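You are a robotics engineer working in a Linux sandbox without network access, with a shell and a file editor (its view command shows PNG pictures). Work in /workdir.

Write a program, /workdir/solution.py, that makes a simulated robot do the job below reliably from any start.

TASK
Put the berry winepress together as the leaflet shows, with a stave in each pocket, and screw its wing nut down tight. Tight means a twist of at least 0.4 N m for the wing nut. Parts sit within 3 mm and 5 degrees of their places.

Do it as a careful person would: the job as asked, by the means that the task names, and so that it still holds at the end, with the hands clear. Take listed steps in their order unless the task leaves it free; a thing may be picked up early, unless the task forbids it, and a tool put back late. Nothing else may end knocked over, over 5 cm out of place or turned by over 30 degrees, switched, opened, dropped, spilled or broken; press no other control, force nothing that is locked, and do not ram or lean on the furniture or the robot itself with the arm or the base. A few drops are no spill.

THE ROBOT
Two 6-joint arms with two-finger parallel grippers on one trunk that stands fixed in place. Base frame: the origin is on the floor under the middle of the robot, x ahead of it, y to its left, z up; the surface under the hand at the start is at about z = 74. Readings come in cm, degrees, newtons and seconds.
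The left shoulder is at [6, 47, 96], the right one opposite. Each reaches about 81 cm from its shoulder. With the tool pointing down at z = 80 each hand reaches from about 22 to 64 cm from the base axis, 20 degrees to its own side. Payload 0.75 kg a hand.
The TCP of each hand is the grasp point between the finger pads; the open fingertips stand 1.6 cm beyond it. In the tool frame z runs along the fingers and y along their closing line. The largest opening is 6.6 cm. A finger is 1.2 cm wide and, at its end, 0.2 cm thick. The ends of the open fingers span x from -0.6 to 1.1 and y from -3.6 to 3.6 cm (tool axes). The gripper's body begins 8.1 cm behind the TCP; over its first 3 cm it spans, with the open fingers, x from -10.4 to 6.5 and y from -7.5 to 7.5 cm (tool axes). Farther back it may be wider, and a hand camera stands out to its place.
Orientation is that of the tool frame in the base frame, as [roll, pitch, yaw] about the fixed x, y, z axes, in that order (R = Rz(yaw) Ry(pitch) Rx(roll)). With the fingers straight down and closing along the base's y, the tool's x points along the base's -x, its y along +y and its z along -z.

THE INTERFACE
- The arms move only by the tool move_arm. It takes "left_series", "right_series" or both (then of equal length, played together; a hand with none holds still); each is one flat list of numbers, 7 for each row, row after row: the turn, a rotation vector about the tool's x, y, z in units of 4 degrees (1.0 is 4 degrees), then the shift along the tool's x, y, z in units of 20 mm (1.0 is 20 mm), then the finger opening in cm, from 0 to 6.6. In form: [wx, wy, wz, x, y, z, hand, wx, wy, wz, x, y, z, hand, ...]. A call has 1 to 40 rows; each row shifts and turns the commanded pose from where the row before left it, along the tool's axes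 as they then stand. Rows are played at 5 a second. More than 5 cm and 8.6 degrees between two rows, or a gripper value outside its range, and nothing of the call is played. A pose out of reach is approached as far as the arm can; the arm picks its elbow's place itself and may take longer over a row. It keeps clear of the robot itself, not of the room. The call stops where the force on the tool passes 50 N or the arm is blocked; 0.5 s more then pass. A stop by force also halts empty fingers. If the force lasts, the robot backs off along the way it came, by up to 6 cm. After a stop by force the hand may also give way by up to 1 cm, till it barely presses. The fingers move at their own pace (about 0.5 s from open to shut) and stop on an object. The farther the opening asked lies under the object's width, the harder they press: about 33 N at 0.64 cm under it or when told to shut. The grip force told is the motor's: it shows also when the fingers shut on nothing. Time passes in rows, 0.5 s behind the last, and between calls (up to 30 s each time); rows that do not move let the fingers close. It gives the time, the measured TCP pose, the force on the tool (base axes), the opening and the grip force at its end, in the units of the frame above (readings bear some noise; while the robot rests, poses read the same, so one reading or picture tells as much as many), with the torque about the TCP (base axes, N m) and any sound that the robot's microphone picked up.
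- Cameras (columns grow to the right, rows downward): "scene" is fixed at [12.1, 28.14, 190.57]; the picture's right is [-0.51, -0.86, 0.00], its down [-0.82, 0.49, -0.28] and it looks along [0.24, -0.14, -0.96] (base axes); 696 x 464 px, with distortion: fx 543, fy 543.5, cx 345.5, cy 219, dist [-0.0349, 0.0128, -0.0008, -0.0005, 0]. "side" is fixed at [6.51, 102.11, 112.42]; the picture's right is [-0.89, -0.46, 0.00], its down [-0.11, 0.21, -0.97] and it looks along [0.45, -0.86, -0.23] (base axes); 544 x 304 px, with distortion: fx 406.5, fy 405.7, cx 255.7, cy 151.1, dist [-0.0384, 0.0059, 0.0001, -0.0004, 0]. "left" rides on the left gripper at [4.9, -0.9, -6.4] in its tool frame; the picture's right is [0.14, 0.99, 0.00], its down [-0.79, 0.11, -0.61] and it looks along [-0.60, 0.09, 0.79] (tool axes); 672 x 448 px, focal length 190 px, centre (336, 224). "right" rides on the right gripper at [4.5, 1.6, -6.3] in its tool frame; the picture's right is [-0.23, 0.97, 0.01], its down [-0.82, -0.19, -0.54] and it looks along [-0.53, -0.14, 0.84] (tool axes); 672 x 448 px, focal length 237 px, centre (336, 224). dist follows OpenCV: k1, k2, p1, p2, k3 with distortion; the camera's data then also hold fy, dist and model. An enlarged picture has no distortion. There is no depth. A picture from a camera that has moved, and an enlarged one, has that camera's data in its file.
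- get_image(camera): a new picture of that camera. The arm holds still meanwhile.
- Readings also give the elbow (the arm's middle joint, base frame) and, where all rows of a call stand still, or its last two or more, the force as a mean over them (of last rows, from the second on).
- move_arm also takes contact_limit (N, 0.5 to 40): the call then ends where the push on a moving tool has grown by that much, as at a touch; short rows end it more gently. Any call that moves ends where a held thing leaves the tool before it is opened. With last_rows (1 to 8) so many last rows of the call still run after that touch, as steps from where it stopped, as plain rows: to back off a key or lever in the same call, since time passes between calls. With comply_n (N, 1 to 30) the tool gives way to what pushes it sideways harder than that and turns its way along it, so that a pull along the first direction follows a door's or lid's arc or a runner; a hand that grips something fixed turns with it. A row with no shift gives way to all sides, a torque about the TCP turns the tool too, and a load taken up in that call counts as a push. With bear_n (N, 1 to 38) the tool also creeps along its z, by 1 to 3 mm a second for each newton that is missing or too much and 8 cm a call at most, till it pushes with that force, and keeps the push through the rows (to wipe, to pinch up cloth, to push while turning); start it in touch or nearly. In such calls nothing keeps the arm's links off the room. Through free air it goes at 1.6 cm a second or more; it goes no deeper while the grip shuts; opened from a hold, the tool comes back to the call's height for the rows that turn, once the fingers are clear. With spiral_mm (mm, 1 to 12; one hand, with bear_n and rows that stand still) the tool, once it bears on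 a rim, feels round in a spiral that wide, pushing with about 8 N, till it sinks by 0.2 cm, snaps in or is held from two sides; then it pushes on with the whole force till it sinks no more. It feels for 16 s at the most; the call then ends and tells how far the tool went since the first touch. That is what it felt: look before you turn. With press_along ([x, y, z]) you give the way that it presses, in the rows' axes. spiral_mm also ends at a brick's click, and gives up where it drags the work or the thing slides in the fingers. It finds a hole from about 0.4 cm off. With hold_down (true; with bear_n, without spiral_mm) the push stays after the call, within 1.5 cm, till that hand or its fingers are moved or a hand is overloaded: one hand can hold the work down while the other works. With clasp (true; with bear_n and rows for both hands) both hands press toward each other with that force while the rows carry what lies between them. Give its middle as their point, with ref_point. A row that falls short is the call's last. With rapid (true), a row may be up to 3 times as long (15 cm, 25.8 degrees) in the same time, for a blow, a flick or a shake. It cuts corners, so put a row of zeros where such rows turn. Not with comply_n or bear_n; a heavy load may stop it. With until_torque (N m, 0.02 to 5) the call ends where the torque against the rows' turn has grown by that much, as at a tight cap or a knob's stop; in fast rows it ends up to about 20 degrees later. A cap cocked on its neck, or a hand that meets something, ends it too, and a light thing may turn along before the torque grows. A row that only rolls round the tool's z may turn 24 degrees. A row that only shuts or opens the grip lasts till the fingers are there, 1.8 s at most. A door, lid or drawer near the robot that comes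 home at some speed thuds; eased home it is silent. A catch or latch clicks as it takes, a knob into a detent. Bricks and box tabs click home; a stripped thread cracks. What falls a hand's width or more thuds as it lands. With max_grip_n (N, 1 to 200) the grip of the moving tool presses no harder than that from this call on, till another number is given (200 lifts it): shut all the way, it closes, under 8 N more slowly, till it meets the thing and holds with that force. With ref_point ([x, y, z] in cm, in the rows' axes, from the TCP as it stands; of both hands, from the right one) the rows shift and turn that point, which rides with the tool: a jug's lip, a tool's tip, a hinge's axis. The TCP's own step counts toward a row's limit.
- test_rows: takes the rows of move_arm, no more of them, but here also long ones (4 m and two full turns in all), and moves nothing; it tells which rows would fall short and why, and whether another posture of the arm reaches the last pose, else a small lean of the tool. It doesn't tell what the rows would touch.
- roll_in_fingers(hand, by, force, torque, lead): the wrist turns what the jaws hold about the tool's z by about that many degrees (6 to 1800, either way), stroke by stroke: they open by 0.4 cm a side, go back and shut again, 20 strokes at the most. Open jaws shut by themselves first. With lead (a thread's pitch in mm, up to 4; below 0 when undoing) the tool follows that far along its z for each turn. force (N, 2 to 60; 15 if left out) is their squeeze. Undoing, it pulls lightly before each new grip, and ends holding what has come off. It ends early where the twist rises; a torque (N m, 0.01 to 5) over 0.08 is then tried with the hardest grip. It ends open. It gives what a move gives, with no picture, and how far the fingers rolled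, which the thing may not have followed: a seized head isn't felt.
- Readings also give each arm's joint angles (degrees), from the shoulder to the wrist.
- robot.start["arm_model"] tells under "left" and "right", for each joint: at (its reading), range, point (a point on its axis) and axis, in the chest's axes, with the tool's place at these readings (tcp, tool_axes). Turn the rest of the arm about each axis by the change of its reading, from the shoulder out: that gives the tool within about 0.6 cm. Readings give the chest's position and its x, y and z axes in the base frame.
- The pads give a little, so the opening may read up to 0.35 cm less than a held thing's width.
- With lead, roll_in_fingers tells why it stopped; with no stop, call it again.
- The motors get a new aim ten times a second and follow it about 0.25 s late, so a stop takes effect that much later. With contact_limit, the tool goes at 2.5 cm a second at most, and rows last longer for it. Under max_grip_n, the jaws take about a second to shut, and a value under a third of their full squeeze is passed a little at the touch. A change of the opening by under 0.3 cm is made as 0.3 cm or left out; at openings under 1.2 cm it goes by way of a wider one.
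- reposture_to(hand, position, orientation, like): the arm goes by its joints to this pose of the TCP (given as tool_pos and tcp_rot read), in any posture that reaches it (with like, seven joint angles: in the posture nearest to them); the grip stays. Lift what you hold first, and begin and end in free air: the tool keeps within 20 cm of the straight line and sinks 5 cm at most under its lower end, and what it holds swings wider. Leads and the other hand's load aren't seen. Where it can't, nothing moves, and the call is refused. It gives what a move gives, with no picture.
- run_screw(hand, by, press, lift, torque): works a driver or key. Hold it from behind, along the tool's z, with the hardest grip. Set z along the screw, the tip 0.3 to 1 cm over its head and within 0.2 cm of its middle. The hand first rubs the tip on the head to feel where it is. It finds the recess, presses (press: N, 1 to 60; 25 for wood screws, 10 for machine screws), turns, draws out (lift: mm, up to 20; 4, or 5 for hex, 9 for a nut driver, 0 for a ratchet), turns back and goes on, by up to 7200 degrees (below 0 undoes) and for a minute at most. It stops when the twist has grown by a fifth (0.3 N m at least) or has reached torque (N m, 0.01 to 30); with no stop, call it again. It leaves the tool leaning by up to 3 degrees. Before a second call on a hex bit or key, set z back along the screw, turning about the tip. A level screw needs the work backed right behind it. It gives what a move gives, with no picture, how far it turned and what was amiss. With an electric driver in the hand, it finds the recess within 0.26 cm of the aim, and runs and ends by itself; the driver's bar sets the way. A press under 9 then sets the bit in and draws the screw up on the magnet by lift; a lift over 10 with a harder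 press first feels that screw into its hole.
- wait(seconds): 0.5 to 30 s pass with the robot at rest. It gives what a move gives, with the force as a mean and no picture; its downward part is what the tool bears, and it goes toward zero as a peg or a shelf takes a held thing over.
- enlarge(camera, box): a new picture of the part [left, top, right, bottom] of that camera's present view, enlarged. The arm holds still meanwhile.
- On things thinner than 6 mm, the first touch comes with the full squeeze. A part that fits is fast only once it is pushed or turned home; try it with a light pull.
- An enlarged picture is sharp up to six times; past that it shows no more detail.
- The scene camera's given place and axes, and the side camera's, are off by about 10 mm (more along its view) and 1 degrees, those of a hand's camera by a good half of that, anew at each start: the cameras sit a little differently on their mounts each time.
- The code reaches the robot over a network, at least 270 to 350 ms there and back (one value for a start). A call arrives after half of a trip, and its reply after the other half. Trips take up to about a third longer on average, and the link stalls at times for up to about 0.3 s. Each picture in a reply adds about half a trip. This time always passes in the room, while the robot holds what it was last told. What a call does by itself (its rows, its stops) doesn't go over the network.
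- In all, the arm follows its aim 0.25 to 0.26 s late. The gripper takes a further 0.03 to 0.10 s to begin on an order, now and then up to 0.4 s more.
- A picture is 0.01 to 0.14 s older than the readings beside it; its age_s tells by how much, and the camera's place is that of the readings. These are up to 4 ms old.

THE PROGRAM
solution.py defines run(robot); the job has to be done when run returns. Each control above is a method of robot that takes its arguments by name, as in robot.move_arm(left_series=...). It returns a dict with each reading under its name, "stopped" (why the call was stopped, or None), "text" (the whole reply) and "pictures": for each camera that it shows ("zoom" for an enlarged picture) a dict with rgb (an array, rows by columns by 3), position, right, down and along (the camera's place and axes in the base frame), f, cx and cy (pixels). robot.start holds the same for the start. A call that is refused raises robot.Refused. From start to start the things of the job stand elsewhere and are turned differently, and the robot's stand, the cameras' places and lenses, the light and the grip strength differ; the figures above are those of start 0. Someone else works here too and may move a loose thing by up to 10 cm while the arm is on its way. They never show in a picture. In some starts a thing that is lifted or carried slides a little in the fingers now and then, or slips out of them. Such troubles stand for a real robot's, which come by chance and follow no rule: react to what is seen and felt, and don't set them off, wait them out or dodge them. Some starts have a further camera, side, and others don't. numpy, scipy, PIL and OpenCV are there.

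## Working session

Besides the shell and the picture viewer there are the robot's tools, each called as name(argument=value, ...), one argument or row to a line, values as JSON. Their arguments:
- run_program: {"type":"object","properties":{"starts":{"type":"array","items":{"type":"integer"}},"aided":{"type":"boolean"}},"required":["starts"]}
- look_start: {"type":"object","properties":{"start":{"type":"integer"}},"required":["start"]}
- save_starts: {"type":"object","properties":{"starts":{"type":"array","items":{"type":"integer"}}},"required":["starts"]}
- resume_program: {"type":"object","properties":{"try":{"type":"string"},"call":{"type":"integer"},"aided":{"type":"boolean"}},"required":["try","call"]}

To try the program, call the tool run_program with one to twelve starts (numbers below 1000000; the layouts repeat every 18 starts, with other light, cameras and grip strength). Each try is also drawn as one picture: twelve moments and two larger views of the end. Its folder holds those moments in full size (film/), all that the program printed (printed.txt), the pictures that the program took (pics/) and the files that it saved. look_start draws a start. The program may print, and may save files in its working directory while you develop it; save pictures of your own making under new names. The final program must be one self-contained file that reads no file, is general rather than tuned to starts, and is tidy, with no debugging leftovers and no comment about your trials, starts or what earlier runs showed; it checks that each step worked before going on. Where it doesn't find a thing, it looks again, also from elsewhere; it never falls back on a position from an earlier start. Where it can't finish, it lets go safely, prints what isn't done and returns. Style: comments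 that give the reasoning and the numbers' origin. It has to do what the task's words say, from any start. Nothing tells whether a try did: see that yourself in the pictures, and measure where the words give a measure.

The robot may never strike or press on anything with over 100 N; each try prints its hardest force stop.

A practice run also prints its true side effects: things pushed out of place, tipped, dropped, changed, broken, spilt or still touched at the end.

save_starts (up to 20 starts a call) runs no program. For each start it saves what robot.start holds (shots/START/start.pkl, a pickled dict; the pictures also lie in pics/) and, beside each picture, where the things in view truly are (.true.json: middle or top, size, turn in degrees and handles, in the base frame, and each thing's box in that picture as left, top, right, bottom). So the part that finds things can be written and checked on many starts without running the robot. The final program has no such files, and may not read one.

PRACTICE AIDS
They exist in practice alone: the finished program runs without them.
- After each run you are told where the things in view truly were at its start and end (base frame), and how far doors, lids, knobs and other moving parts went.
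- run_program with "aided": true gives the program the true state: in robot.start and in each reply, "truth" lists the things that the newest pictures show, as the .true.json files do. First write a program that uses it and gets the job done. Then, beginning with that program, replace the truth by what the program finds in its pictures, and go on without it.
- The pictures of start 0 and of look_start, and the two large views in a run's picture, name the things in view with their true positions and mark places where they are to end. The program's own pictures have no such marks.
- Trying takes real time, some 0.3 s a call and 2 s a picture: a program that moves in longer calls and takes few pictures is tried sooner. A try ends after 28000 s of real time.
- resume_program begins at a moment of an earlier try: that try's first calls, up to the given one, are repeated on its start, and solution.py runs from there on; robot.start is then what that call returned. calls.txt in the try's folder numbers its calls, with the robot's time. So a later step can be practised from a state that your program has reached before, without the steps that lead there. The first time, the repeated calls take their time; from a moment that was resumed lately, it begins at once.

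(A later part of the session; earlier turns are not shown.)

```bash
cd /workdir && ls && wc -l src/* && cat src/85_nut.py && cat src/90_run.py
```

```text
__pycache__
build.py
dev
mont.py
pics
res.sh
runs
shots
show.py
sm.sh
solution.py
src
start0
tr.sh
  105 src/10_geometry.py
  140 src/20_solids.py
  125 src/30_parts.py
  168 src/40_vision.py
   83 src/45_search.py
   68 src/50_kinematics.py
  215 src/55_arm.py
   52 src/60_world.py
  233 src/65_bench.py
  138 src/70_plans.py
  223 src/80_skills.py
  127 src/85_nut.py
  179 src/90_run.py
 1856 total
# --------------------------------------------------------------------------
# The wing nut.  So far out, a leaning hand cannot go round with it, so it is
# started in the fingers, run down with a fingertip on its wings, and gripped
# again for the last twist.
# --------------------------------------------------------------------------

PITCH = 0.175       # cm a turn
TIGHT = 1.1         # N m as read: the 0.4 asked for, up to 0.3 of friction in the reading, and a reserve


class Nut:
    def __init__(self, fitter, seat):
        self.fitter, self.bench, self.seat = fitter, fitter.bench, seat
        self.thing = self.bench.named("wing nut")[0]

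    def height(self):
        return self.thing.T[2, 3] - self.seat.T[2, 3]

    def on_spindle(self):
        return self.thing.T is not None and norm((self.thing.T - self.seat.T)[:2, 3]) < 0.4

    def start(self, arm):
        """Sets the held nut on the spindle, whose cone takes 0.37 cm of it, and turns
        it on under a light push, as far as the arm goes with ease."""
        fitter, entry = self.fitter, self.seat.entry
        poses = shifted(fitter.bring(arm, self.seat)[0], (entry - 0.37) * UP) @ pose(rot_z(np.arange(45, -61, -3) * DEG))
        costs = sum(strain(arm.posture(shifted(poses, z * UP) @ inv(arm.hold))) for z in (0, 4))
        poses = poses[costs < costs.min() + 5]
        arm.line(shifted(poses[0], 2 * UP) @ inv(arm.hold))
        fitter.lower(arm, shifted(poses[0], -UP), 1.55, 0.8)
        postures = arm.posture(poses @ inv(arm.hold))
        arm.follow(postures, 4)
        arm.follow(postures[-1:])
        trace("  nut turned", (arm.tool() @ arm.hold - poses[0])[:3, 3], len(poses) * 3)
        fitter.let_go(arm, poses[-1])

    def look(self, arm, yaw):
        """Measures the nut's pose, given about where its wings point."""
        thing = self.thing
        guesses = pose(rot_z(yaw + np.array([0, -25, 25, -50, 50, -75, 75]) * DEG), thing.T[:3, 3])
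        thing.T = None      # lost, unless it is seen
        thing.T = self.fitter.look(arm, thing, guesses, [0.1, 0.1, 0.2, 0.01, 0.01, 0.2]).T
        trace("  nut height %.3f yaw %.1f" % (self.height(), yaw_of(thing.T) / DEG))

    def stroke(self, step):
        """With shut fingers, pushes a wing clockwise on the half circle that leads
        away from the arm.  Gives whether the nut went along all the way."""
        bench, centre, s = self.bench, self.thing.T[:3, 3], self.bench.scale
        arm = min(bench.arms, key=lambda arm: norm(centre - arm.shoulder))
        away = bearing(centre - arm.shoulder)
        # The fingers push from 16 degrees behind the wing's middle, and come down 30 degrees behind it.
        first = away + (yaw_of(self.thing.T) - away - 25 * DEG) % np.pi + 55 * DEG
        angles = np.append(np.arange(first, away + 17 * DEG, -8 * DEG), away + 15 * DEG)
        tilts = np.array([30, 36, 42, 48])[:, None] * DEG
        tips = centre + rot_z(angles) @ (s * np.array([3.4, 0, 2.2]))
        ways = pose(rot_z(away) @ rot_y(np.pi - tilts), tips) @ pose(p=-TIP * UP)
        costs = strain(arm.posture(shifted(ways, 3 * UP))).max(1) + np.arange(len(tilts)) / 2
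        if not np.isfinite(costs.min()):
            raise Trouble("the wing nut is out of reach")
        way = ways[costs.argmin()]
        self.fitter.watch(bench.other(arm), self.thing.T)
        arm.opening = 0
        bench.travel(arm, arm.posture(shifted(way[0], 3.5 * UP)), 1.0)
        arm.line(way[0], 0.6)
        arm.settle(way[0], TIP * UP, 0.2)
        for k in range(1, len(way), step):
            arm.follow(arm.posture(way[k:k + step]))
            reached = bearing(apply(arm.tool(), TIP * UP) - centre)
            lag, force = wrap(reached - angles[k:k + step][-1]), norm(arm.reading("force"))
            trace("  push", round((reached - away) / DEG) % 360, "lag %.1f force %.0f" % (lag / DEG, force))
            # A free nut holds the fingers back by 7 degrees at most, and friction reads as up to 28 N.
            free = lag < 14 * DEG and force < 36
            if not free:
                break
        back = way[np.abs(wrap(angles - reached - 8 * DEG)).argmin()]
        arm.line(back)
        arm.line(shifted(back, 3.5 * UP))
        if self.on_spindle():
            self.look(arm, reached - 16 * DEG)
        else:
            self.thing.T = None     # on the table it slides as it turns
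        return free

    def twist(self):
        """Grips the hub and turns it clockwise.  Where the pads slip, the fingers come
        to bear on the wings 40 degrees on.  Gives whether the nut got tight."""
        bench, s, options = self.bench, self.bench.scale, []
        turns = np.arange(24, -121, -4) * DEG
        poses = pose(rot_z(yaw_of(self.thing.T)), self.seat.T[:3, 3] + max(self.height(), 0) * UP)
        for arm, tilt, half in product(bench.arms, (24, 33, 41, 48), (0, np.pi)):
            grasp = Grasp(s * UP, half, tilt * DEG, 0, 3 * s, WIDE, 0)
            way = poses @ pose(rot_z(turns)) @ grasp.T
            costs = strain(arm.posture(way)) + strain(arm.posture(shifted(way, 4.5 * UP)))
            for k in np.flatnonzero(np.isfinite(costs) & (turns > -56 * DEG)):
                end = k + np.logical_and.accumulate(np.isfinite(costs[k:])).sum()
                short = max(turns[end - 1] / DEG + 76, 0) + 3 * max(7 - (end - k), 0)
                options.append((costs[k] + grasp.cost + abs(turns[k] / DEG + 16) / 8 + short / 2, arm, way[k:end]))
        if not options:
            raise Trouble("neither hand can grip the wing nut")
        cost, arm, way = min(options, key=lambda option: option[0])
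        trace("  twist", arm.name, round(cost, 1), len(way))
        self.fitter.watch(bench.other(arm), self.thing.T)
        arm.fingers(WIDE)
        bench.travel(arm, arm.posture(shifted(way[0], 4.5 * UP)))
        arm.line(way[0], 0.5)
        arm.settle(way[0], PAD, 0.15)
        arm.fingers(0)
        for T in way[1:]:
            arm.line(T, 0.3)
            torque = arm.reading("ft_torque")[2]
            trace("  torque", torque, arm.reading("force"), arm.width())
            if torque > TIGHT:
                break
        arm.fingers(WIDE)
        self.fitter.rise(arm)
        self.look(arm, yaw_of(self.thing.T) - 15 * DEG)
        return torque > TIGHT

    def screw(self):
        """Runs the nut down and tightens it."""
        for _ in range(int(2 * max(self.height(), 0) / PITCH) + 8):
            # Small steps over the last turn and a half let the fingers meet the seat gently.
            if not self.stroke(1 if self.height() < 1.5 * PITCH else 8) and self.twist():
                if self.height() > 0.3:
                    raise Trouble("the wing nut binds above its seat")
                return
        raise Trouble("the wing nut does not get tight")
# --------------------------------------------------------------------------
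# The job.
# --------------------------------------------------------------------------

# The leaflet's steps, with the height of each part's underside over the table.
STACK = {"drain disc": DECK, "stave": POCKET_FLOOR, "hoop": POCKET_FLOOR + STAVE_LENGTH - 1.3,
         "pressing plate": DECK + 1.8, "spacer block": DECK + 5.4, "thrust collar": DECK + 8.0, "wing nut": DECK + 9.2}


class Job:
    def __init__(self, bench):
        self.bench, self.fitter = bench, Fitter(bench)
        s, self.seats = bench.scale, {}
        for name, height in STACK.items():
            T = shifted(bench.base.T, s * height * UP)
            if name == "stave":
                poses = T @ pose(rot_z(np.arange(18, 360, 36) * DEG)) @ pose(rot_z(90 * DEG), (s * POCKET_RADIUS, 0, 0))
                self.seats[name] = [Place(T, 2, s * (DECK - height), 1.45 * s, 3 * DEG) for T in poses]
            elif name == "hoop":
                self.seats[name] = [Place(T, 2, 1.3 * s, 0.3)]
            else:
                self.seats[name] = [Place(T, 24, s * (SPINDLE_TOP - height), 2.0)]
        self.nut, self.tight, self.presses = Nut(self.fitter, self.seats["wing nut"][0]), False, 0

    def empty_seats(self, name):
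        if name == "wing nut" and self.nut.on_spindle():
            return []
        return [seat for seat in self.seats[name] if not any(map(seat.has, self.bench.named(name)))]

    def loose(self, name):
        return [thing for thing in self.bench.named(name) if not any(seat.has(thing) for seat in self.seats[name])]

    def find(self, thing):
        """Searches for a lost part.  It may have fallen into a seat, or back into its rack.
        In a seat it is taken to stand high, so that it gets looked at and pressed home."""
        bench = self.bench
        nests = [shifted(seat.T, 0.3 * UP) for seat in self.empty_seats(thing.name)]
        if thing.name == "stave":
            nests += [T for rack in bench.standing() if rack.name == "rack" for T in rack.T @ slot_poses(bench.scale)]
        taken = np.array([other.T[:3, 3] for other in bench.standing()])
        thing.T = bench.search(thing.name, nests=[T for T in nests if norm(taken - T[:3, 3]).min() > 0.7])

    def set_down(self, arm):
        """Stands a load on the table, if need be without seeing how it is held."""
        thing, planner = arm.load, Planner(self.bench, arm.load, [arm], [arm.grasp])
        spot = min(self.bench.spots(thing), key=lambda spot: planner.access(spot, False).cost.min())
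        try:
            self.fitter.put(arm, spot)
        except Trouble:
            if arm.load is not None and not arm.has_lost_load():
                tool = planner.access(spot, False).pose[0, 0] @ arm.grasp.T
                self.bench.travel(arm, arm.posture(shifted(tool, 8 * UP)))
                arm.line(tool)
                arm.fingers(WIDE)
            arm.load = thing.T = None

    def free_hands(self):
        """After a step that did not work: leaves both hands empty, open and clear of everything."""
        for arm in self.bench.arms:
            if arm.has_lost_load():
                arm.load.T, arm.load = None, None
            if arm.load is not None:
                self.fitter.rise(arm)
                self.set_down(arm)
            elif arm.opening == 0:
                arm.fingers(arm.width() + 0.6)
            self.fitter.rise(arm)
            arm.fingers(WIDE)

    def plan(self, name):
        """The next move for a kind of part."""
        bench, seats = self.bench, self.empty_seats(name)
        for thing in bench.named(name):
            if thing.T is None:
                self.find(thing)
        things = [thing for thing in self.loose(name) if thing.T is not None]
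        if not things:
            raise Trouble(f"a {name} is not to be found")
        grasps = grasps_for(name, bench.scale)
        planner = Planner(bench, things[0], bench.arms, grasps)
        sources = [planner.access(place_of(thing), True) for thing in things]
        # Staves are shared out so that each pocket gets one that an arm can bring there, and
        # the pocket that has most to lose once its neighbours are filled comes first.
        filled = copy(bench)
        filled.things = bench.things + [Thing(name, bench.kit[name], seat.T) for seat in seats]
        taking = np.array([source.cost for source in sources]) + [grasp.cost for grasp in grasps]
        now, later = (np.minimum([(taking + p.access(seat, False).cost).min((1, 2)) for seat in seats], 40)
                      for p in (planner, Planner(filled, things[0], bench.arms, grasps)))
        pairs = linear_sum_assignment(now + 0.3 * np.minimum(later - now, 8))
        k, t = (index[(later - 0.9 * now)[pairs].argmax()] for index in pairs)
        move = planner.first_move(things[t], sources[t], seats[k], bench.spots(things[t]) if now[k, t] > 16 else [])
        trace("PLAN", name, self.seats[name].index(seats[k]), "%.1f" % move.cost, move.arm.name, move.grasp.tag, "" if move.place is seats[k] else move.place.T[:3, 3])
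        return move

    def plan_press(self, seat, thing):
        """The grip on a stuck part, at the side that stands highest."""
        bench, moves = self.bench, []
        planner = Planner(bench, thing, bench.arms, grasps_for(thing.name, bench.scale))
        for T in place_of(thing).poses:
            access = planner.access(Place(T, 1), True)
            for (a, g), cost in np.ndenumerate(access.cost):
                grasp = planner.grasps[g]
                higher = T[2, :2] @ apply(grasp.T, PAD)[:2]
                moves.append(Move(cost + grasp.cost - 20 * higher, thing, bench.arms[a], grasp, T, access.lift[a, g], seat))
        move = min(moves, key=lambda move: move.cost)
        trace("PRESS", thing.name, "%.1f" % move.cost, move.arm.name, move.grasp.tag, apply(inv(seat.T) @ move.pose @ move.grasp.T, PAD))
        return move

    def steps_left(self):
        return [name for name in STACK if self.empty_seats(name) or name == "wing nut" and not self.tight]

    def advance(self, name):
        """Makes one move toward getting a kind of part in place."""
        trace("state", self)
        if not self.empty_seats(name):
            self.nut.screw()
            self.tight = True
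            hoop = self.bench.named("hoop")[0]      # it has play, and the fingers have worked close to it since
            self.fitter.check(self.bench.arms[0], hoop, hoop.T)
            return
        stuck = [pair for pair in product(self.empty_seats(name), self.loose(name)) if Place.holds(*pair)]
        # What four pushes have not brought home is taken out and put in anew.
        self.presses = self.presses + 1 if stuck and self.presses < 4 else 0
        move = self.plan_press(*stuck[0]) if self.presses else self.plan(name)
        if not np.isfinite(move.cost):
            if name != "wing nut":
                raise Trouble(f"no hand can bring the {name} to its place")
            self.nut.stroke(8)      # far out, it can be gripped only with its wings in line with the arm
        elif self.fitter.grip(move):
            if self.presses:
                self.fitter.press(move.arm, move.place)
                return
            self.fitter.lift(move.arm)
            if move.place is self.nut.seat:
                self.nut.start(move.arm)
            else:
                self.fitter.put(move.arm, move.place)

    def work(self):
        """Goes on through troubles, within reason: if all goes well, the job takes 17 moves."""
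        troubles, troubled = 0, False
        for _ in range(90):
            if not self.steps_left() or troubles > 6:
                break
            try:
                if troubled:
                    self.free_hands()
                troubled = False
                self.advance(self.steps_left()[0])
            except Trouble as trouble:
                trace("TROUBLE", trouble)
                print(f"A step did not work: {trouble}.")
                troubles, troubled = troubles + 1, True

    def withdraw(self):
        for _ in range(3):
            try:
                self.free_hands()
                return self.bench.fold()
            except Trouble as trouble:
                print(f"The hands did not get clear: {trouble}.")


def run(robot):
    bench = Bench(robot)
    for _ in range(2):
        try:
            bench.survey()
            break
        except Trouble as trouble:
            print(f"The survey did not work: {trouble}.")
    else:
        print("Nothing is put together.")
        return
    job = Job(bench)
    job.work()
    job.withdraw()
    trace("END", job)
    print(f"Not done: {', '.join(job.steps_left())}." if job.steps_left() else "The press is together and its nut is tight.")
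```

```bash
cd /workdir && cat src/80_skills.py
```

```text
# --------------------------------------------------------------------------
# Skills: taking a part, seeing how it sits in the fingers, putting it in.
# --------------------------------------------------------------------------

NEAR = (24, 16, 12, 8, 5, 3, 2, 2)      # how far to look for edges in a hand camera's close-ups, in pixels

# Places of the left hand from which its camera watches the other's work: one out of
# that one's reach, and two that see the press some 30 degrees farther round.
POSTS = np.array([(30, 42, 106), (54, 46, 102), (24, 20, 108)])


class Fitter:
    def __init__(self, bench):
        self.bench = bench

    def watch(self, arm, T, post=POSTS[0]):
        """Parks an arm with its camera on the pose T."""
        place = post * np.sign(arm.shoulder)
        sight = T[:3, 3] - place
        tilt = np.arctan2(norm(sight[:2]), -sight[2])
        q = np.clip(arm.posture(pose(rot_z(bearing(sight)) @ rot_y(np.pi - tilt), place)), LOWEST, HIGHEST)
        worker = apply(self.bench.other(arm).tool(), np.outer([0, -HAND], UP))
        if norm(q - arm.goal) > 0.3 and norm(worker - place).min() > 26:      # each hand is 13 cm round
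            self.bench.travel(arm, q, 3)
            arm.fingers(WIDE)
        if arm.correction is None:      # from so far off, the calibrated camera still errs by up to 0.3 cm
            arm.correction = self.bench.correction(arm, 1)

    def rise(self, arm):
        """Lifts the hand straight up until its load and its open fingers are clear of everything."""
        T, points = arm.tool(arm.goal), np.vstack([arm.points(), arm.hand.points(WIDE)])
        heights = np.arange(0, self.bench.relief(BERTH).depth(T, points) + BERTH + 1, 0.5)
        reachable = leeway(arm.posture(shifted(T, heights[:, None] * UP))) > min(leeway(arm.goal), 0) - 3 * DEG
        if reachable[1:2].any():
            arm.line(shifted(T, heights[np.logical_and.accumulate(reachable)].max() * UP))

    def peer(self, arm, T, thing):
        """Goes to the tool pose T or, where the camera of a leaning hand would look past the
        thing, as far back from there and dipped as brings it into the picture."""
        ahead, relief = unit(T[:3, 2] * [1, 1, 0]), self.bench.relief(BERTH)
        q = arm.posture(T)
        for back in range(2, 16, 2):
            _, down, along = apply(inv(arm.camera(q)) @ thing.T, thing.body.centre)
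            V = pose(rot_of(np.cross(UP, ahead) * 2 * back * DEG) @ T[:3, :3], T[:3, 3] - back * ahead)
            farther = arm.posture(shifted(V, max(relief.depth(V, arm.points()) + BERTH, 0) * UP))
            if -down < 0.7 * along or leeway(farther) < 0:      # the pictures end at 0.95 or more
                break
            q = farther
        self.bench.travel(arm, q)

    def look(self, arm, thing, guesses, slack):
        """Fits a thing to close-ups by both hands' cameras, which see it from two sides.
        Each guess is tried with a wide and a narrow search, as the wide one may
        take an edge for its near neighbour."""
        views = [camera.view(surroundings(thing.body, guesses[0], 1.5)) for camera in (arm, self.bench.other(arm))]
        others, best = self.bench.scenery(views[0], thing), Fit(guesses[0])
        for T in guesses:
            fits = [refine(views, thing.body, T, slack, others, reaches) for reaches in (NEAR, NEAR[-3:])]
            best = max(best, *fits, key=lambda fit: fit.score)
            if best.score > FOUND:
                break
        trace("fit", "look", views, thing.body, best, others)
        if best.score < 0.2:        # in two views at once, a wrong fit finds a tenth of the edges and a right one a third
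            raise Trouble(f"the {thing.name} is not seen where it should be")
        return best

    def group(self, thing):
        """The things that move as one with a thing, and their body in the frame of the first."""
        bench = self.bench
        for rack in bench.standing():
            if rack.name == "rack":
                slots = (rack.T @ slot_poses(bench.scale))[:, :3, 3]
                staves = [stave for stave in bench.standing(rack) if norm(slots - stave.T[:3, 3]).min() < 0.7]
                if thing in (rack, *staves):
                    return [rack, *staves], loaded_rack_body(bench.scale, [inv(rack.T) @ stave.T for stave in staves])
        return [thing], thing.body

    def sight(self, arm, thing):
        """Corrects a thing's pose from a close-up by the hand that is about to take it."""
        things, body = self.group(thing)
        T = things[0].T
        within = [inv(T) @ member.T for member in things]
        view = arm.view(surroundings(body, T, 2))
        others = self.bench.scenery(view, *things)
        level = pose(T[:3, :3].T, body.centre)
        slack = about(level, [0.8, 0.8, 0.1, 0.004, 0.004, 0 if thing.name in ROUND_PARTS else 0.06])
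        fit = refine([view], body, sweep(view, body, T, 1.4, others)[1], slack, others, prior=T)
        trace("fit", "take", [view], body, fit, others)
        trace("  moved by", untwist(inv(T) @ fit.T))
        for member in things:
            member.T = None
        T = fit.T if fit.score > SEEN else self.bench.search(things[0].name, body)
        for member, place in zip(things, within):
            member.T = None if T is None else T @ place
        if T is not fit.T:
            raise Trouble(f"the {thing.name} was no longer in its place")

    def grip(self, move):
        """Grips a thing.  Gives False, with nothing touched, if a closer look calls for a new plan."""
        bench, arm, thing, grasp = self.bench, move.arm, move.thing, move.grasp
        self.watch(bench.other(arm), move.place.T)
        thing.T, arm.opening = move.pose, WIDE
        self.peer(arm, shifted(move.pose @ grasp.T, move.lift * UP), thing)
        if move.place.holds(thing):
            self.check(arm, thing, thing.T)
        else:
            self.sight(arm, thing)
        T = thing.T @ grasp.T
        if norm((T - move.pose @ grasp.T)[:3, 3]) > 0.6 or move.place.has(thing):
            return False
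        bench.travel(arm, arm.posture(shifted(T, move.lift * UP)))
        arm.opening = grasp.opening
        for height in (2.2, 0):
            arm.line(shifted(T, height * UP), 0.5 + height / 4)
            arm.settle(shifted(T, height * UP), PAD, 0.12)
        width = arm.fingers(0)
        trace("  gripped", width, round(grasp.width, 2), arm.miss(T, PAD))
        if not -0.45 < width - grasp.width < 0.3:       # the pads give by up to 0.35 cm
            arm.fingers(grasp.opening)
            raise Trouble(f"the fingers missed the {thing.name}")
        hold = inv(arm.tool()) @ thing.T
        arm.load, arm.grasp = thing, grasp
        arm.hold = shifted(hold, -apply(hold @ grasp.T, PAD) * [0, 1, 0])       # the fingers centre it
        return True

    def lift(self, arm):
        """Lifts the load.  If it lies with its edge under the tray, it comes out sideways first."""
        bench, thing, T = self.bench, arm.load, arm.tool(arm.goal)
        points = apply(inv(bench.base.T) @ thing.T, thing.body.points) / bench.scale
        under = TRAY_RADIUS + 0.4 - norm(points[:, :2]).min()
        if under > 0 and points[:, 2].min() < 1:
            T = shifted(T, under * unit((thing.T - bench.base.T)[:3, 3]) + 0.15 * UP)
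            arm.line(T, 0.3)
        arm.line(shifted(T, 2 * UP), 0.4)
        self.rise(arm)

    def inspect_hold(self, arm, posts=()):
        """Measures how the load sits in the fingers, from further posts too while its
        foot is unsure.  Gives how far that was from where it was thought to be."""
        tool, foot = arm.tool(), arm.hold[:3, 3]
        slack = about(inv(arm.hold) @ pose(p=PAD), [0.4, 0.1, 0.4, 0.04, 0.1, 0.04])
        swings = pose(rot_y(np.array([0, -15, 15, -30, 30, -45, 45]) * DEG), PAD) @ pose(p=-PAD)
        fit = self.look(arm, arm.load, tool @ swings @ arm.hold, slack)
        for post in posts:
            if fit.spread[:2].max() > 0.11:     # a third of what the chamfers take in
                self.watch(self.bench.other(arm), fit.T, post)
                fit = min(fit, self.look(arm, arm.load, [fit.T], slack), key=lambda fit: fit.spread[:2].max())
        trace("  slid", untwist(pose(p=-PAD) @ inv(tool) @ fit.T @ inv(arm.hold) @ pose(p=PAD)) / [1, 1, 1, DEG, DEG, DEG], round(fit.score, 2), fit.spread[:3])
        arm.hold = inv(tool) @ fit.T
        arm.grasp = arm.grasp.as_held(arm.hold)
        return norm(arm.hold[:3, 3] - foot)

    def bring(self, arm, place):
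        """Carries the load over a place.  Gives its pose there, and how far above that to let go."""
        planned = None
        while planned is not arm.grasp:
            planned = arm.grasp
            access = Planner(self.bench, arm.load, [arm], [planned]).access(place, False)
            cost, T, lift, fall = (x[0, 0] for x in access)
            if not np.isfinite(cost):
                raise Trouble(f"the {arm.load.name} cannot be put down as it is held")
            self.bench.travel(arm, arm.posture(shifted(T @ planned.T, lift * UP)))
            self.inspect_hold(arm)
        trace("  over place: lift %.1f fall %.2f" % (lift, fall))
        return T, fall

    def lower(self, arm, T, entry, height):
        """Lowers the load into its counterpart, to a height above the pose T."""
        def go(z, step):
            tool = shifted(T, z * UP) @ inv(arm.hold)
            arm.line(tool, step)
            return tool, arm.hold[:3, 3]

        def foot():
            return (arm.tool() @ arm.hold - T)[:3, 3]

        for _ in range(4):
            aim = entry + 0.5
            arm.settle(*go(aim + 0.8, 0.8), 0.3)
            arm.settle(*go(aim, 0.3))
            if self.inspect_hold(arm, POSTS[1:] if entry else ()) > 0.1:
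                arm.settle(*go(aim, 0.3))
            # Sliding freely, the arm lags by 0.5 cm at most.  At 0.8 cm it presses with some 9 N.
            while foot()[2] > height + 0.15 and foot()[2] - aim < 0.8:
                aim -= min(foot()[2] - height, 1.6)
                go(aim, 0.12 if foot()[2] > entry else 0.3)
                trace("  down", round(aim, 2), foot(), arm.reading("force"))
            if foot()[2] - aim > 0.4:
                go(foot()[2], 1)        # or the hand would spring down as it lets go
            self.inspect_hold(arm)
            if norm(foot()[:2]) < 0.4 and foot()[2] < np.clip(entry - 0.35, 0.3, height + 2):
                return
        raise Trouble(f"the {arm.load.name} does not go in")

    def check(self, arm, thing, T):
        """Lifts the hand off a thing that should be at the pose T, and looks at where it is."""
        thing.T = T
        self.rise(arm)
        arm.fingers(WIDE)
        self.peer(arm, arm.tool(arm.goal), thing)
        thing.T = None      # lost, unless it is seen
        thing.T = self.look(arm, thing, shifted(T, np.outer([0, 1, 2], UP)), [0.2, 0.2, 0.5, 0.04, 0.04, 0.04]).T
        trace("  sits", untwist(inv(T) @ thing.T) / [1, 1, 1, DEG, DEG, DEG])

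    def let_go(self, arm, T):
        thing = arm.load
        arm.fingers(arm.grasp.release)
        arm.load = None
        self.check(arm, thing, T)

    def put(self, arm, place):
        T, fall = self.bring(arm, place)
        self.lower(arm, T, place.entry, fall if place.entry else -0.3)      # on the table, until it touches
        self.let_go(arm, T)

    def press(self, arm, place):
        """Presses home a load that has stuck short of its seat."""
        T = min(place.poses[place.costs == 0], key=lambda T: norm(turn_of(inv(T) @ arm.load.T)))
        tool = T @ inv(arm.hold)
        for push in (0, 8, 16, 0):      # the hoop, which fits tightest, goes home under 7 to 15 N
            arm.follow([arm.posture(tool)], push)
            trace("  pressed", push, arm.miss(tool, PAD), arm.miss(tool, arm.hold[:3, 3]), arm.reading("force"))
        self.let_go(arm, T)
```

```bash
cd /workdir && cat src/70_plans.py src/60_world.py
```

```text
# --------------------------------------------------------------------------
# Plans: which hand takes a part, and how.  An upright hand reaches only 60 cm,
# less than most of the work lies away, so the hands mostly lean.
# --------------------------------------------------------------------------

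PAD = np.array([0.25, 0.0, 0.85])      # the middle of the fingers' last 1.5 cm, where they pinch
TILTS = (0, 12, 24, 33, 41, 48, 55, 63, 72)
REGRASP = 8         # the cost of setting a part down to take it anew; an easy move costs about 3


class Grasp:
    """A pinch over the point (x, y) of a part, with the fingertips down to the
    height z.  The hand points toward heading, tilt from the vertical, with its
    camera below it or, rolled, above.  T is the tool's pose in the part's frame."""

    def __init__(self, place, heading, tilt, rolled, width, gap, cost):
        R = rot_z(heading) @ rot_y(np.pi - tilt) @ rot_z(np.pi * rolled)
        lowest = ((box((-0.6, 0.9), [0], [TIP]) - PAD) @ R[2]).min()
        self.T = pose(R, place - lowest * UP) @ pose(p=-PAD)
        self.width, self.opening = width, min(width + 2 * gap, WIDE)
        self.release = min(width + 0.5, self.opening)
        # From above the hand, the camera sees less of what the fingers hold.
        self.cost = cost + ((tilt - 25 * DEG) / (30 * DEG)) ** 2 + rolled * (0.5 + tilt / (12 * DEG))
        trace("grasp", self, (round(heading / DEG), round(tilt / DEG), rolled, round(float(width), 1), cost))

    def as_held(self, hold):
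        """This grasp, or what has become of it if the part has slid in the fingers."""
        slip = untwist(pose(p=-PAD) @ hold @ self.T @ pose(p=PAD))
        if norm(slip[:3]) < 0.3 and norm(slip[3:]) < 3 * DEG:
            return self
        grasp = copy(self)
        grasp.T = inv(hold)
        return grasp


def grasps_for(name, s):
    """Each kind of pinch is: where, the hand's headings, the width, the room beside each finger, a cost."""
    kinds = {
        "drain disc": [((0, 0, 0.5), [0], 2.6, 0.8, 0)],
        "pressing plate": [((0, 0, 2.2), [0], 3.6, 0.8, 0)],
        "spacer block": [((0, 0, 1.0), [0], 5.2, 0.8, 0)],
        "thrust collar": [((0, 0, 0.24), [0], 3.2, 0.8, 0)],
        "wing nut": [((0, 0, 0.7), [0], 3.0, 0.8, 0), ((0, 0, 0.9), [-20, 20], 3.0, 0.8, 1),
                     ((0, 0, 1.3), [-40, 40], 3.0, 0.8, 4)],
        "hoop": [((0, 5.8, 1.9), [0, 180], 0.5, 0.7, 0)]       # by a lug, or by the ring
        + [(rot_z(a * DEG) @ (0, 5.39, 0.4), [a, a + 180], 1.52, 0.7, 2) for a in (45, 90, 135)],
        "stave": [((0, 0, 6.3), [0], STAVE_THICKNESS, 0.6, 0), ((0, 0, 6.7), [90], STAVE_WIDTH, 0.28, 1),
                  ((-0.8, 0, 6.5), [0], STAVE_THICKNESS, 0.6, 2), ((0, -0.8, 5.9), [90], STAVE_WIDTH, 0.6, 4)],
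    }[name]
    return [Grasp(s * np.array(place), heading * DEG, tilt * DEG, rolled, s * width, gap, cost)
            for place, headings, width, gap, cost in kinds
            for heading, tilt, rolled in product(headings, TILTS, (0, 1))]


def strain(q):
    """A cost that grows toward the limits of the postures.  Near the straight elbow
    there is no reach left for corrections, so that limit counts from farther off."""
    room = np.minimum(q - LOWEST, HIGHEST - q) / DEG
    cost = (np.exp(-np.maximum(room, 0) / [10, 4, 18, 15, 15, 8]) * [2, 2, 6, 2, 3, 2]).sum(-1)
    return np.where((room > [3, 1, 5, 5, 3, 4]).all(-1), cost + (q[..., 3] / 2) ** 2, np.inf)


class Place:
    """Where a part stands or may stand: at T, or turned about its z by any of so
    many equal steps.  Coming down, it meets its counterpart entry cm above there,
    and from fall cm above it may be left to slide home.  At a cost, it may come
    turned by play, which the counterpart then takes out."""

    def __init__(self, T, steps, entry=0.0, fall=0.0, play=0.0):
        self.T, self.entry, self.fall = T, entry, fall
        turns, askew = np.meshgrid(np.arange(steps) * 2 * np.pi / steps, np.unique([-play, 0, play]))
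        self.poses, self.costs = T @ pose(rot_z((turns + askew).ravel())), np.abs(askew.ravel()) / DEG

    def holds(self, thing):
        """Whether a thing has entered its counterpart here, home or not."""
        if thing.T is None:
            return False
        off = (thing.T - self.T)[:3, 3]
        return norm(off[:2]) < 0.6 and -0.5 < off[2] < self.entry - 0.1 and lean_of(thing.T) < 8 * DEG

    def has(self, thing):
        """Whether a thing sits here, well within the 3 mm and 5 degrees that the job asks for."""
        return (self.holds(thing) and norm((thing.T - self.T)[:3, 3]) < 0.23 and lean_of(thing.T) < 4 * DEG
                and (thing.name != "hoop" or abs(wrap(yaw_of(inv(self.T) @ thing.T), np.pi)) < 3.5 * DEG))


def place_of(thing):
    place = Place(thing.T, 24 if thing.name in ROUND_PARTS else 2)
    if thing.name == "stave" and lean_of(thing.T) > 20 * DEG:      # either end may become its foot
        flip = pose(rot_x(np.pi), 2 * thing.body.centre)
        place.poses, place.costs = np.vstack([place.poses, place.poses @ flip]), np.zeros(4)
    return place


class Planner:
    """Weighs arms and grasps for a part, among the things as they stand."""

    def __init__(self, bench, thing, arms, grasps):
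        self.arms, self.grasps, self.points = arms, grasps, thing.points()
        *self.reliefs, self.berth = (bench.relief(margin) for margin in (0.1, 0.4, BERTH))

    def access(self, place, taking):
        """For each arm and grasp: the cost of serving a place, the part's best pose
        there, the height above it where hand and part are clear of everything, and
        how early to let go because the fingers have no room farther down."""
        costs, lifts, falls = np.zeros((3, len(self.arms), len(self.grasps), len(place.poses)))
        tools = place.poses @ np.array([grasp.T for grasp in self.grasps])[:, None]
        sunk = self.berth.depth(place.poses, self.points)
        for a, arm in enumerate(self.arms):
            costs[a] = np.where(tools[..., 2, 2] < 0, strain(arm.posture(tools)) / 2 + place.costs, np.inf)
            for g, grasp in enumerate(self.grasps):
                k = np.flatnonzero(np.isfinite(costs[a, g]))
                points = arm.hand.points(grasp.opening if taking else grasp.release)
                tight, roomy = (relief.depth(tools[g, k], points) + 0.1 for relief in self.reliefs)
                wide = self.berth.depth(tools[g, k], arm.hand.points(WIDE))
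                lifts[a, g, k] = np.maximum(np.maximum(wide, sunk[k]) + BERTH, 4)
                falls[a, g, k] = np.clip(roomy, 0, place.fall)
                costs[a, g, k] += np.where(tight > place.fall, np.inf, 1.5 * (roomy > place.fall) + falls[a, g, k])
            costs[a] += strain(arm.posture(shifted(tools, lifts[a, ..., None] * UP))) / 2
        best = (*np.indices(costs.shape[:2]), costs.argmin(-1))
        return Access(costs[best], place.poses[best[2]], lifts[best], falls[best])

    def first_move(self, thing, source, goal, stops):
        """The first move on the cheapest route from the access at a thing's place to a goal,
        with up to two stops at which the thing is taken anew."""
        handling = np.array([grasp.cost for grasp in self.grasps])
        places = [goal, *stops]
        serving = np.array([self.access(place, place is not goal).cost for place in places])
        onward = np.r_[0, np.full(len(stops), np.inf)][:, None, None]       # the cost of the rest of the way
        for _ in range(2):
            onward[1:] = REGRASP + (serving[1:] + handling + (serving + onward).min(0)).min((1, 2), keepdims=True)
        costs = source.cost + handling + serving + onward
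        p, a, g = np.unravel_index(costs.argmin(), costs.shape)
        return Move(costs.min(), thing, self.arms[a], self.grasps[g], source.pose[a, g], source.lift[a, g], places[p])


Access = namedtuple("Access", "cost pose lift fall")
Move = namedtuple("Move", "cost thing arm grasp pose lift place")
# --------------------------------------------------------------------------
# Obstacles.  The hands work from above, so a map of heights is enough.
# --------------------------------------------------------------------------

CELL = 0.1          # cm
MAP_CORNER, MAP_CELLS = np.array([0.0, -80.0]), np.array([1100, 1600])


def cells_of(points):
    return np.clip(((points[..., :2] - MAP_CORNER) / CELL).astype(int), 0, MAP_CELLS - 1)


class Thing:
    """A body at the pose where it was last seen."""

    def __init__(self, name, body, T):
        self.name, self.body, self.T = name, body, T
        self.mapped_at, self.patch = None, None

    def points(self):
        """Points on it, and its origin, so that a ring counts as closed."""
        return np.vstack([self.body.points, np.zeros(3)])

    def heights(self):
        """The window of the map that it covers, and its heights there."""
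        if self.mapped_at is not self.T:
            cells = cells_of(apply(self.T, self.body.points))
            window = tuple(slice(a, b + 1) for a, b in zip(cells.min(0), cells.max(0)))
            places = (np.moveaxis(np.mgrid[window], 0, -1) + 0.5) * CELL + MAP_CORNER
            eye = self.T[:3, 3] + 3000 * UP
            rays = np.pad(places.reshape(-1, 2) - eye[:2], ((0, 0), (0, 1)), constant_values=-3000)
            heights = eye[2] - 3000 * cast([(self.body, self.T)], eye, rays)[0]
            self.mapped_at, self.patch = self.T, (window, heights.reshape(places.shape[:2]))
        return self.patch


class Relief:
    """The heights of the table, the things on it and the robot's stand, widened by a margin."""

    def __init__(self, things, table, margin):
        self.z = np.full(MAP_CELLS, table, np.float32)
        self.z[:round(18.5 / CELL)] = 87        # the stand's front edge and top, measured in pictures
        for thing in things:
            window, heights = thing.heights()
            self.z[window] = np.maximum(self.z[window], heights)
        self.z = cv2.dilate(self.z, np.ones([2 * round(margin / CELL) + 1] * 2))

    def depth(self, T, points):
        """How far points that ride on the poses T must rise to be clear; below 0 if they are."""
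        points = apply(T, points)
        cells = cells_of(points)
        return (self.z[cells[..., 0], cells[..., 1]] - points[..., 2]).max(-1)
```

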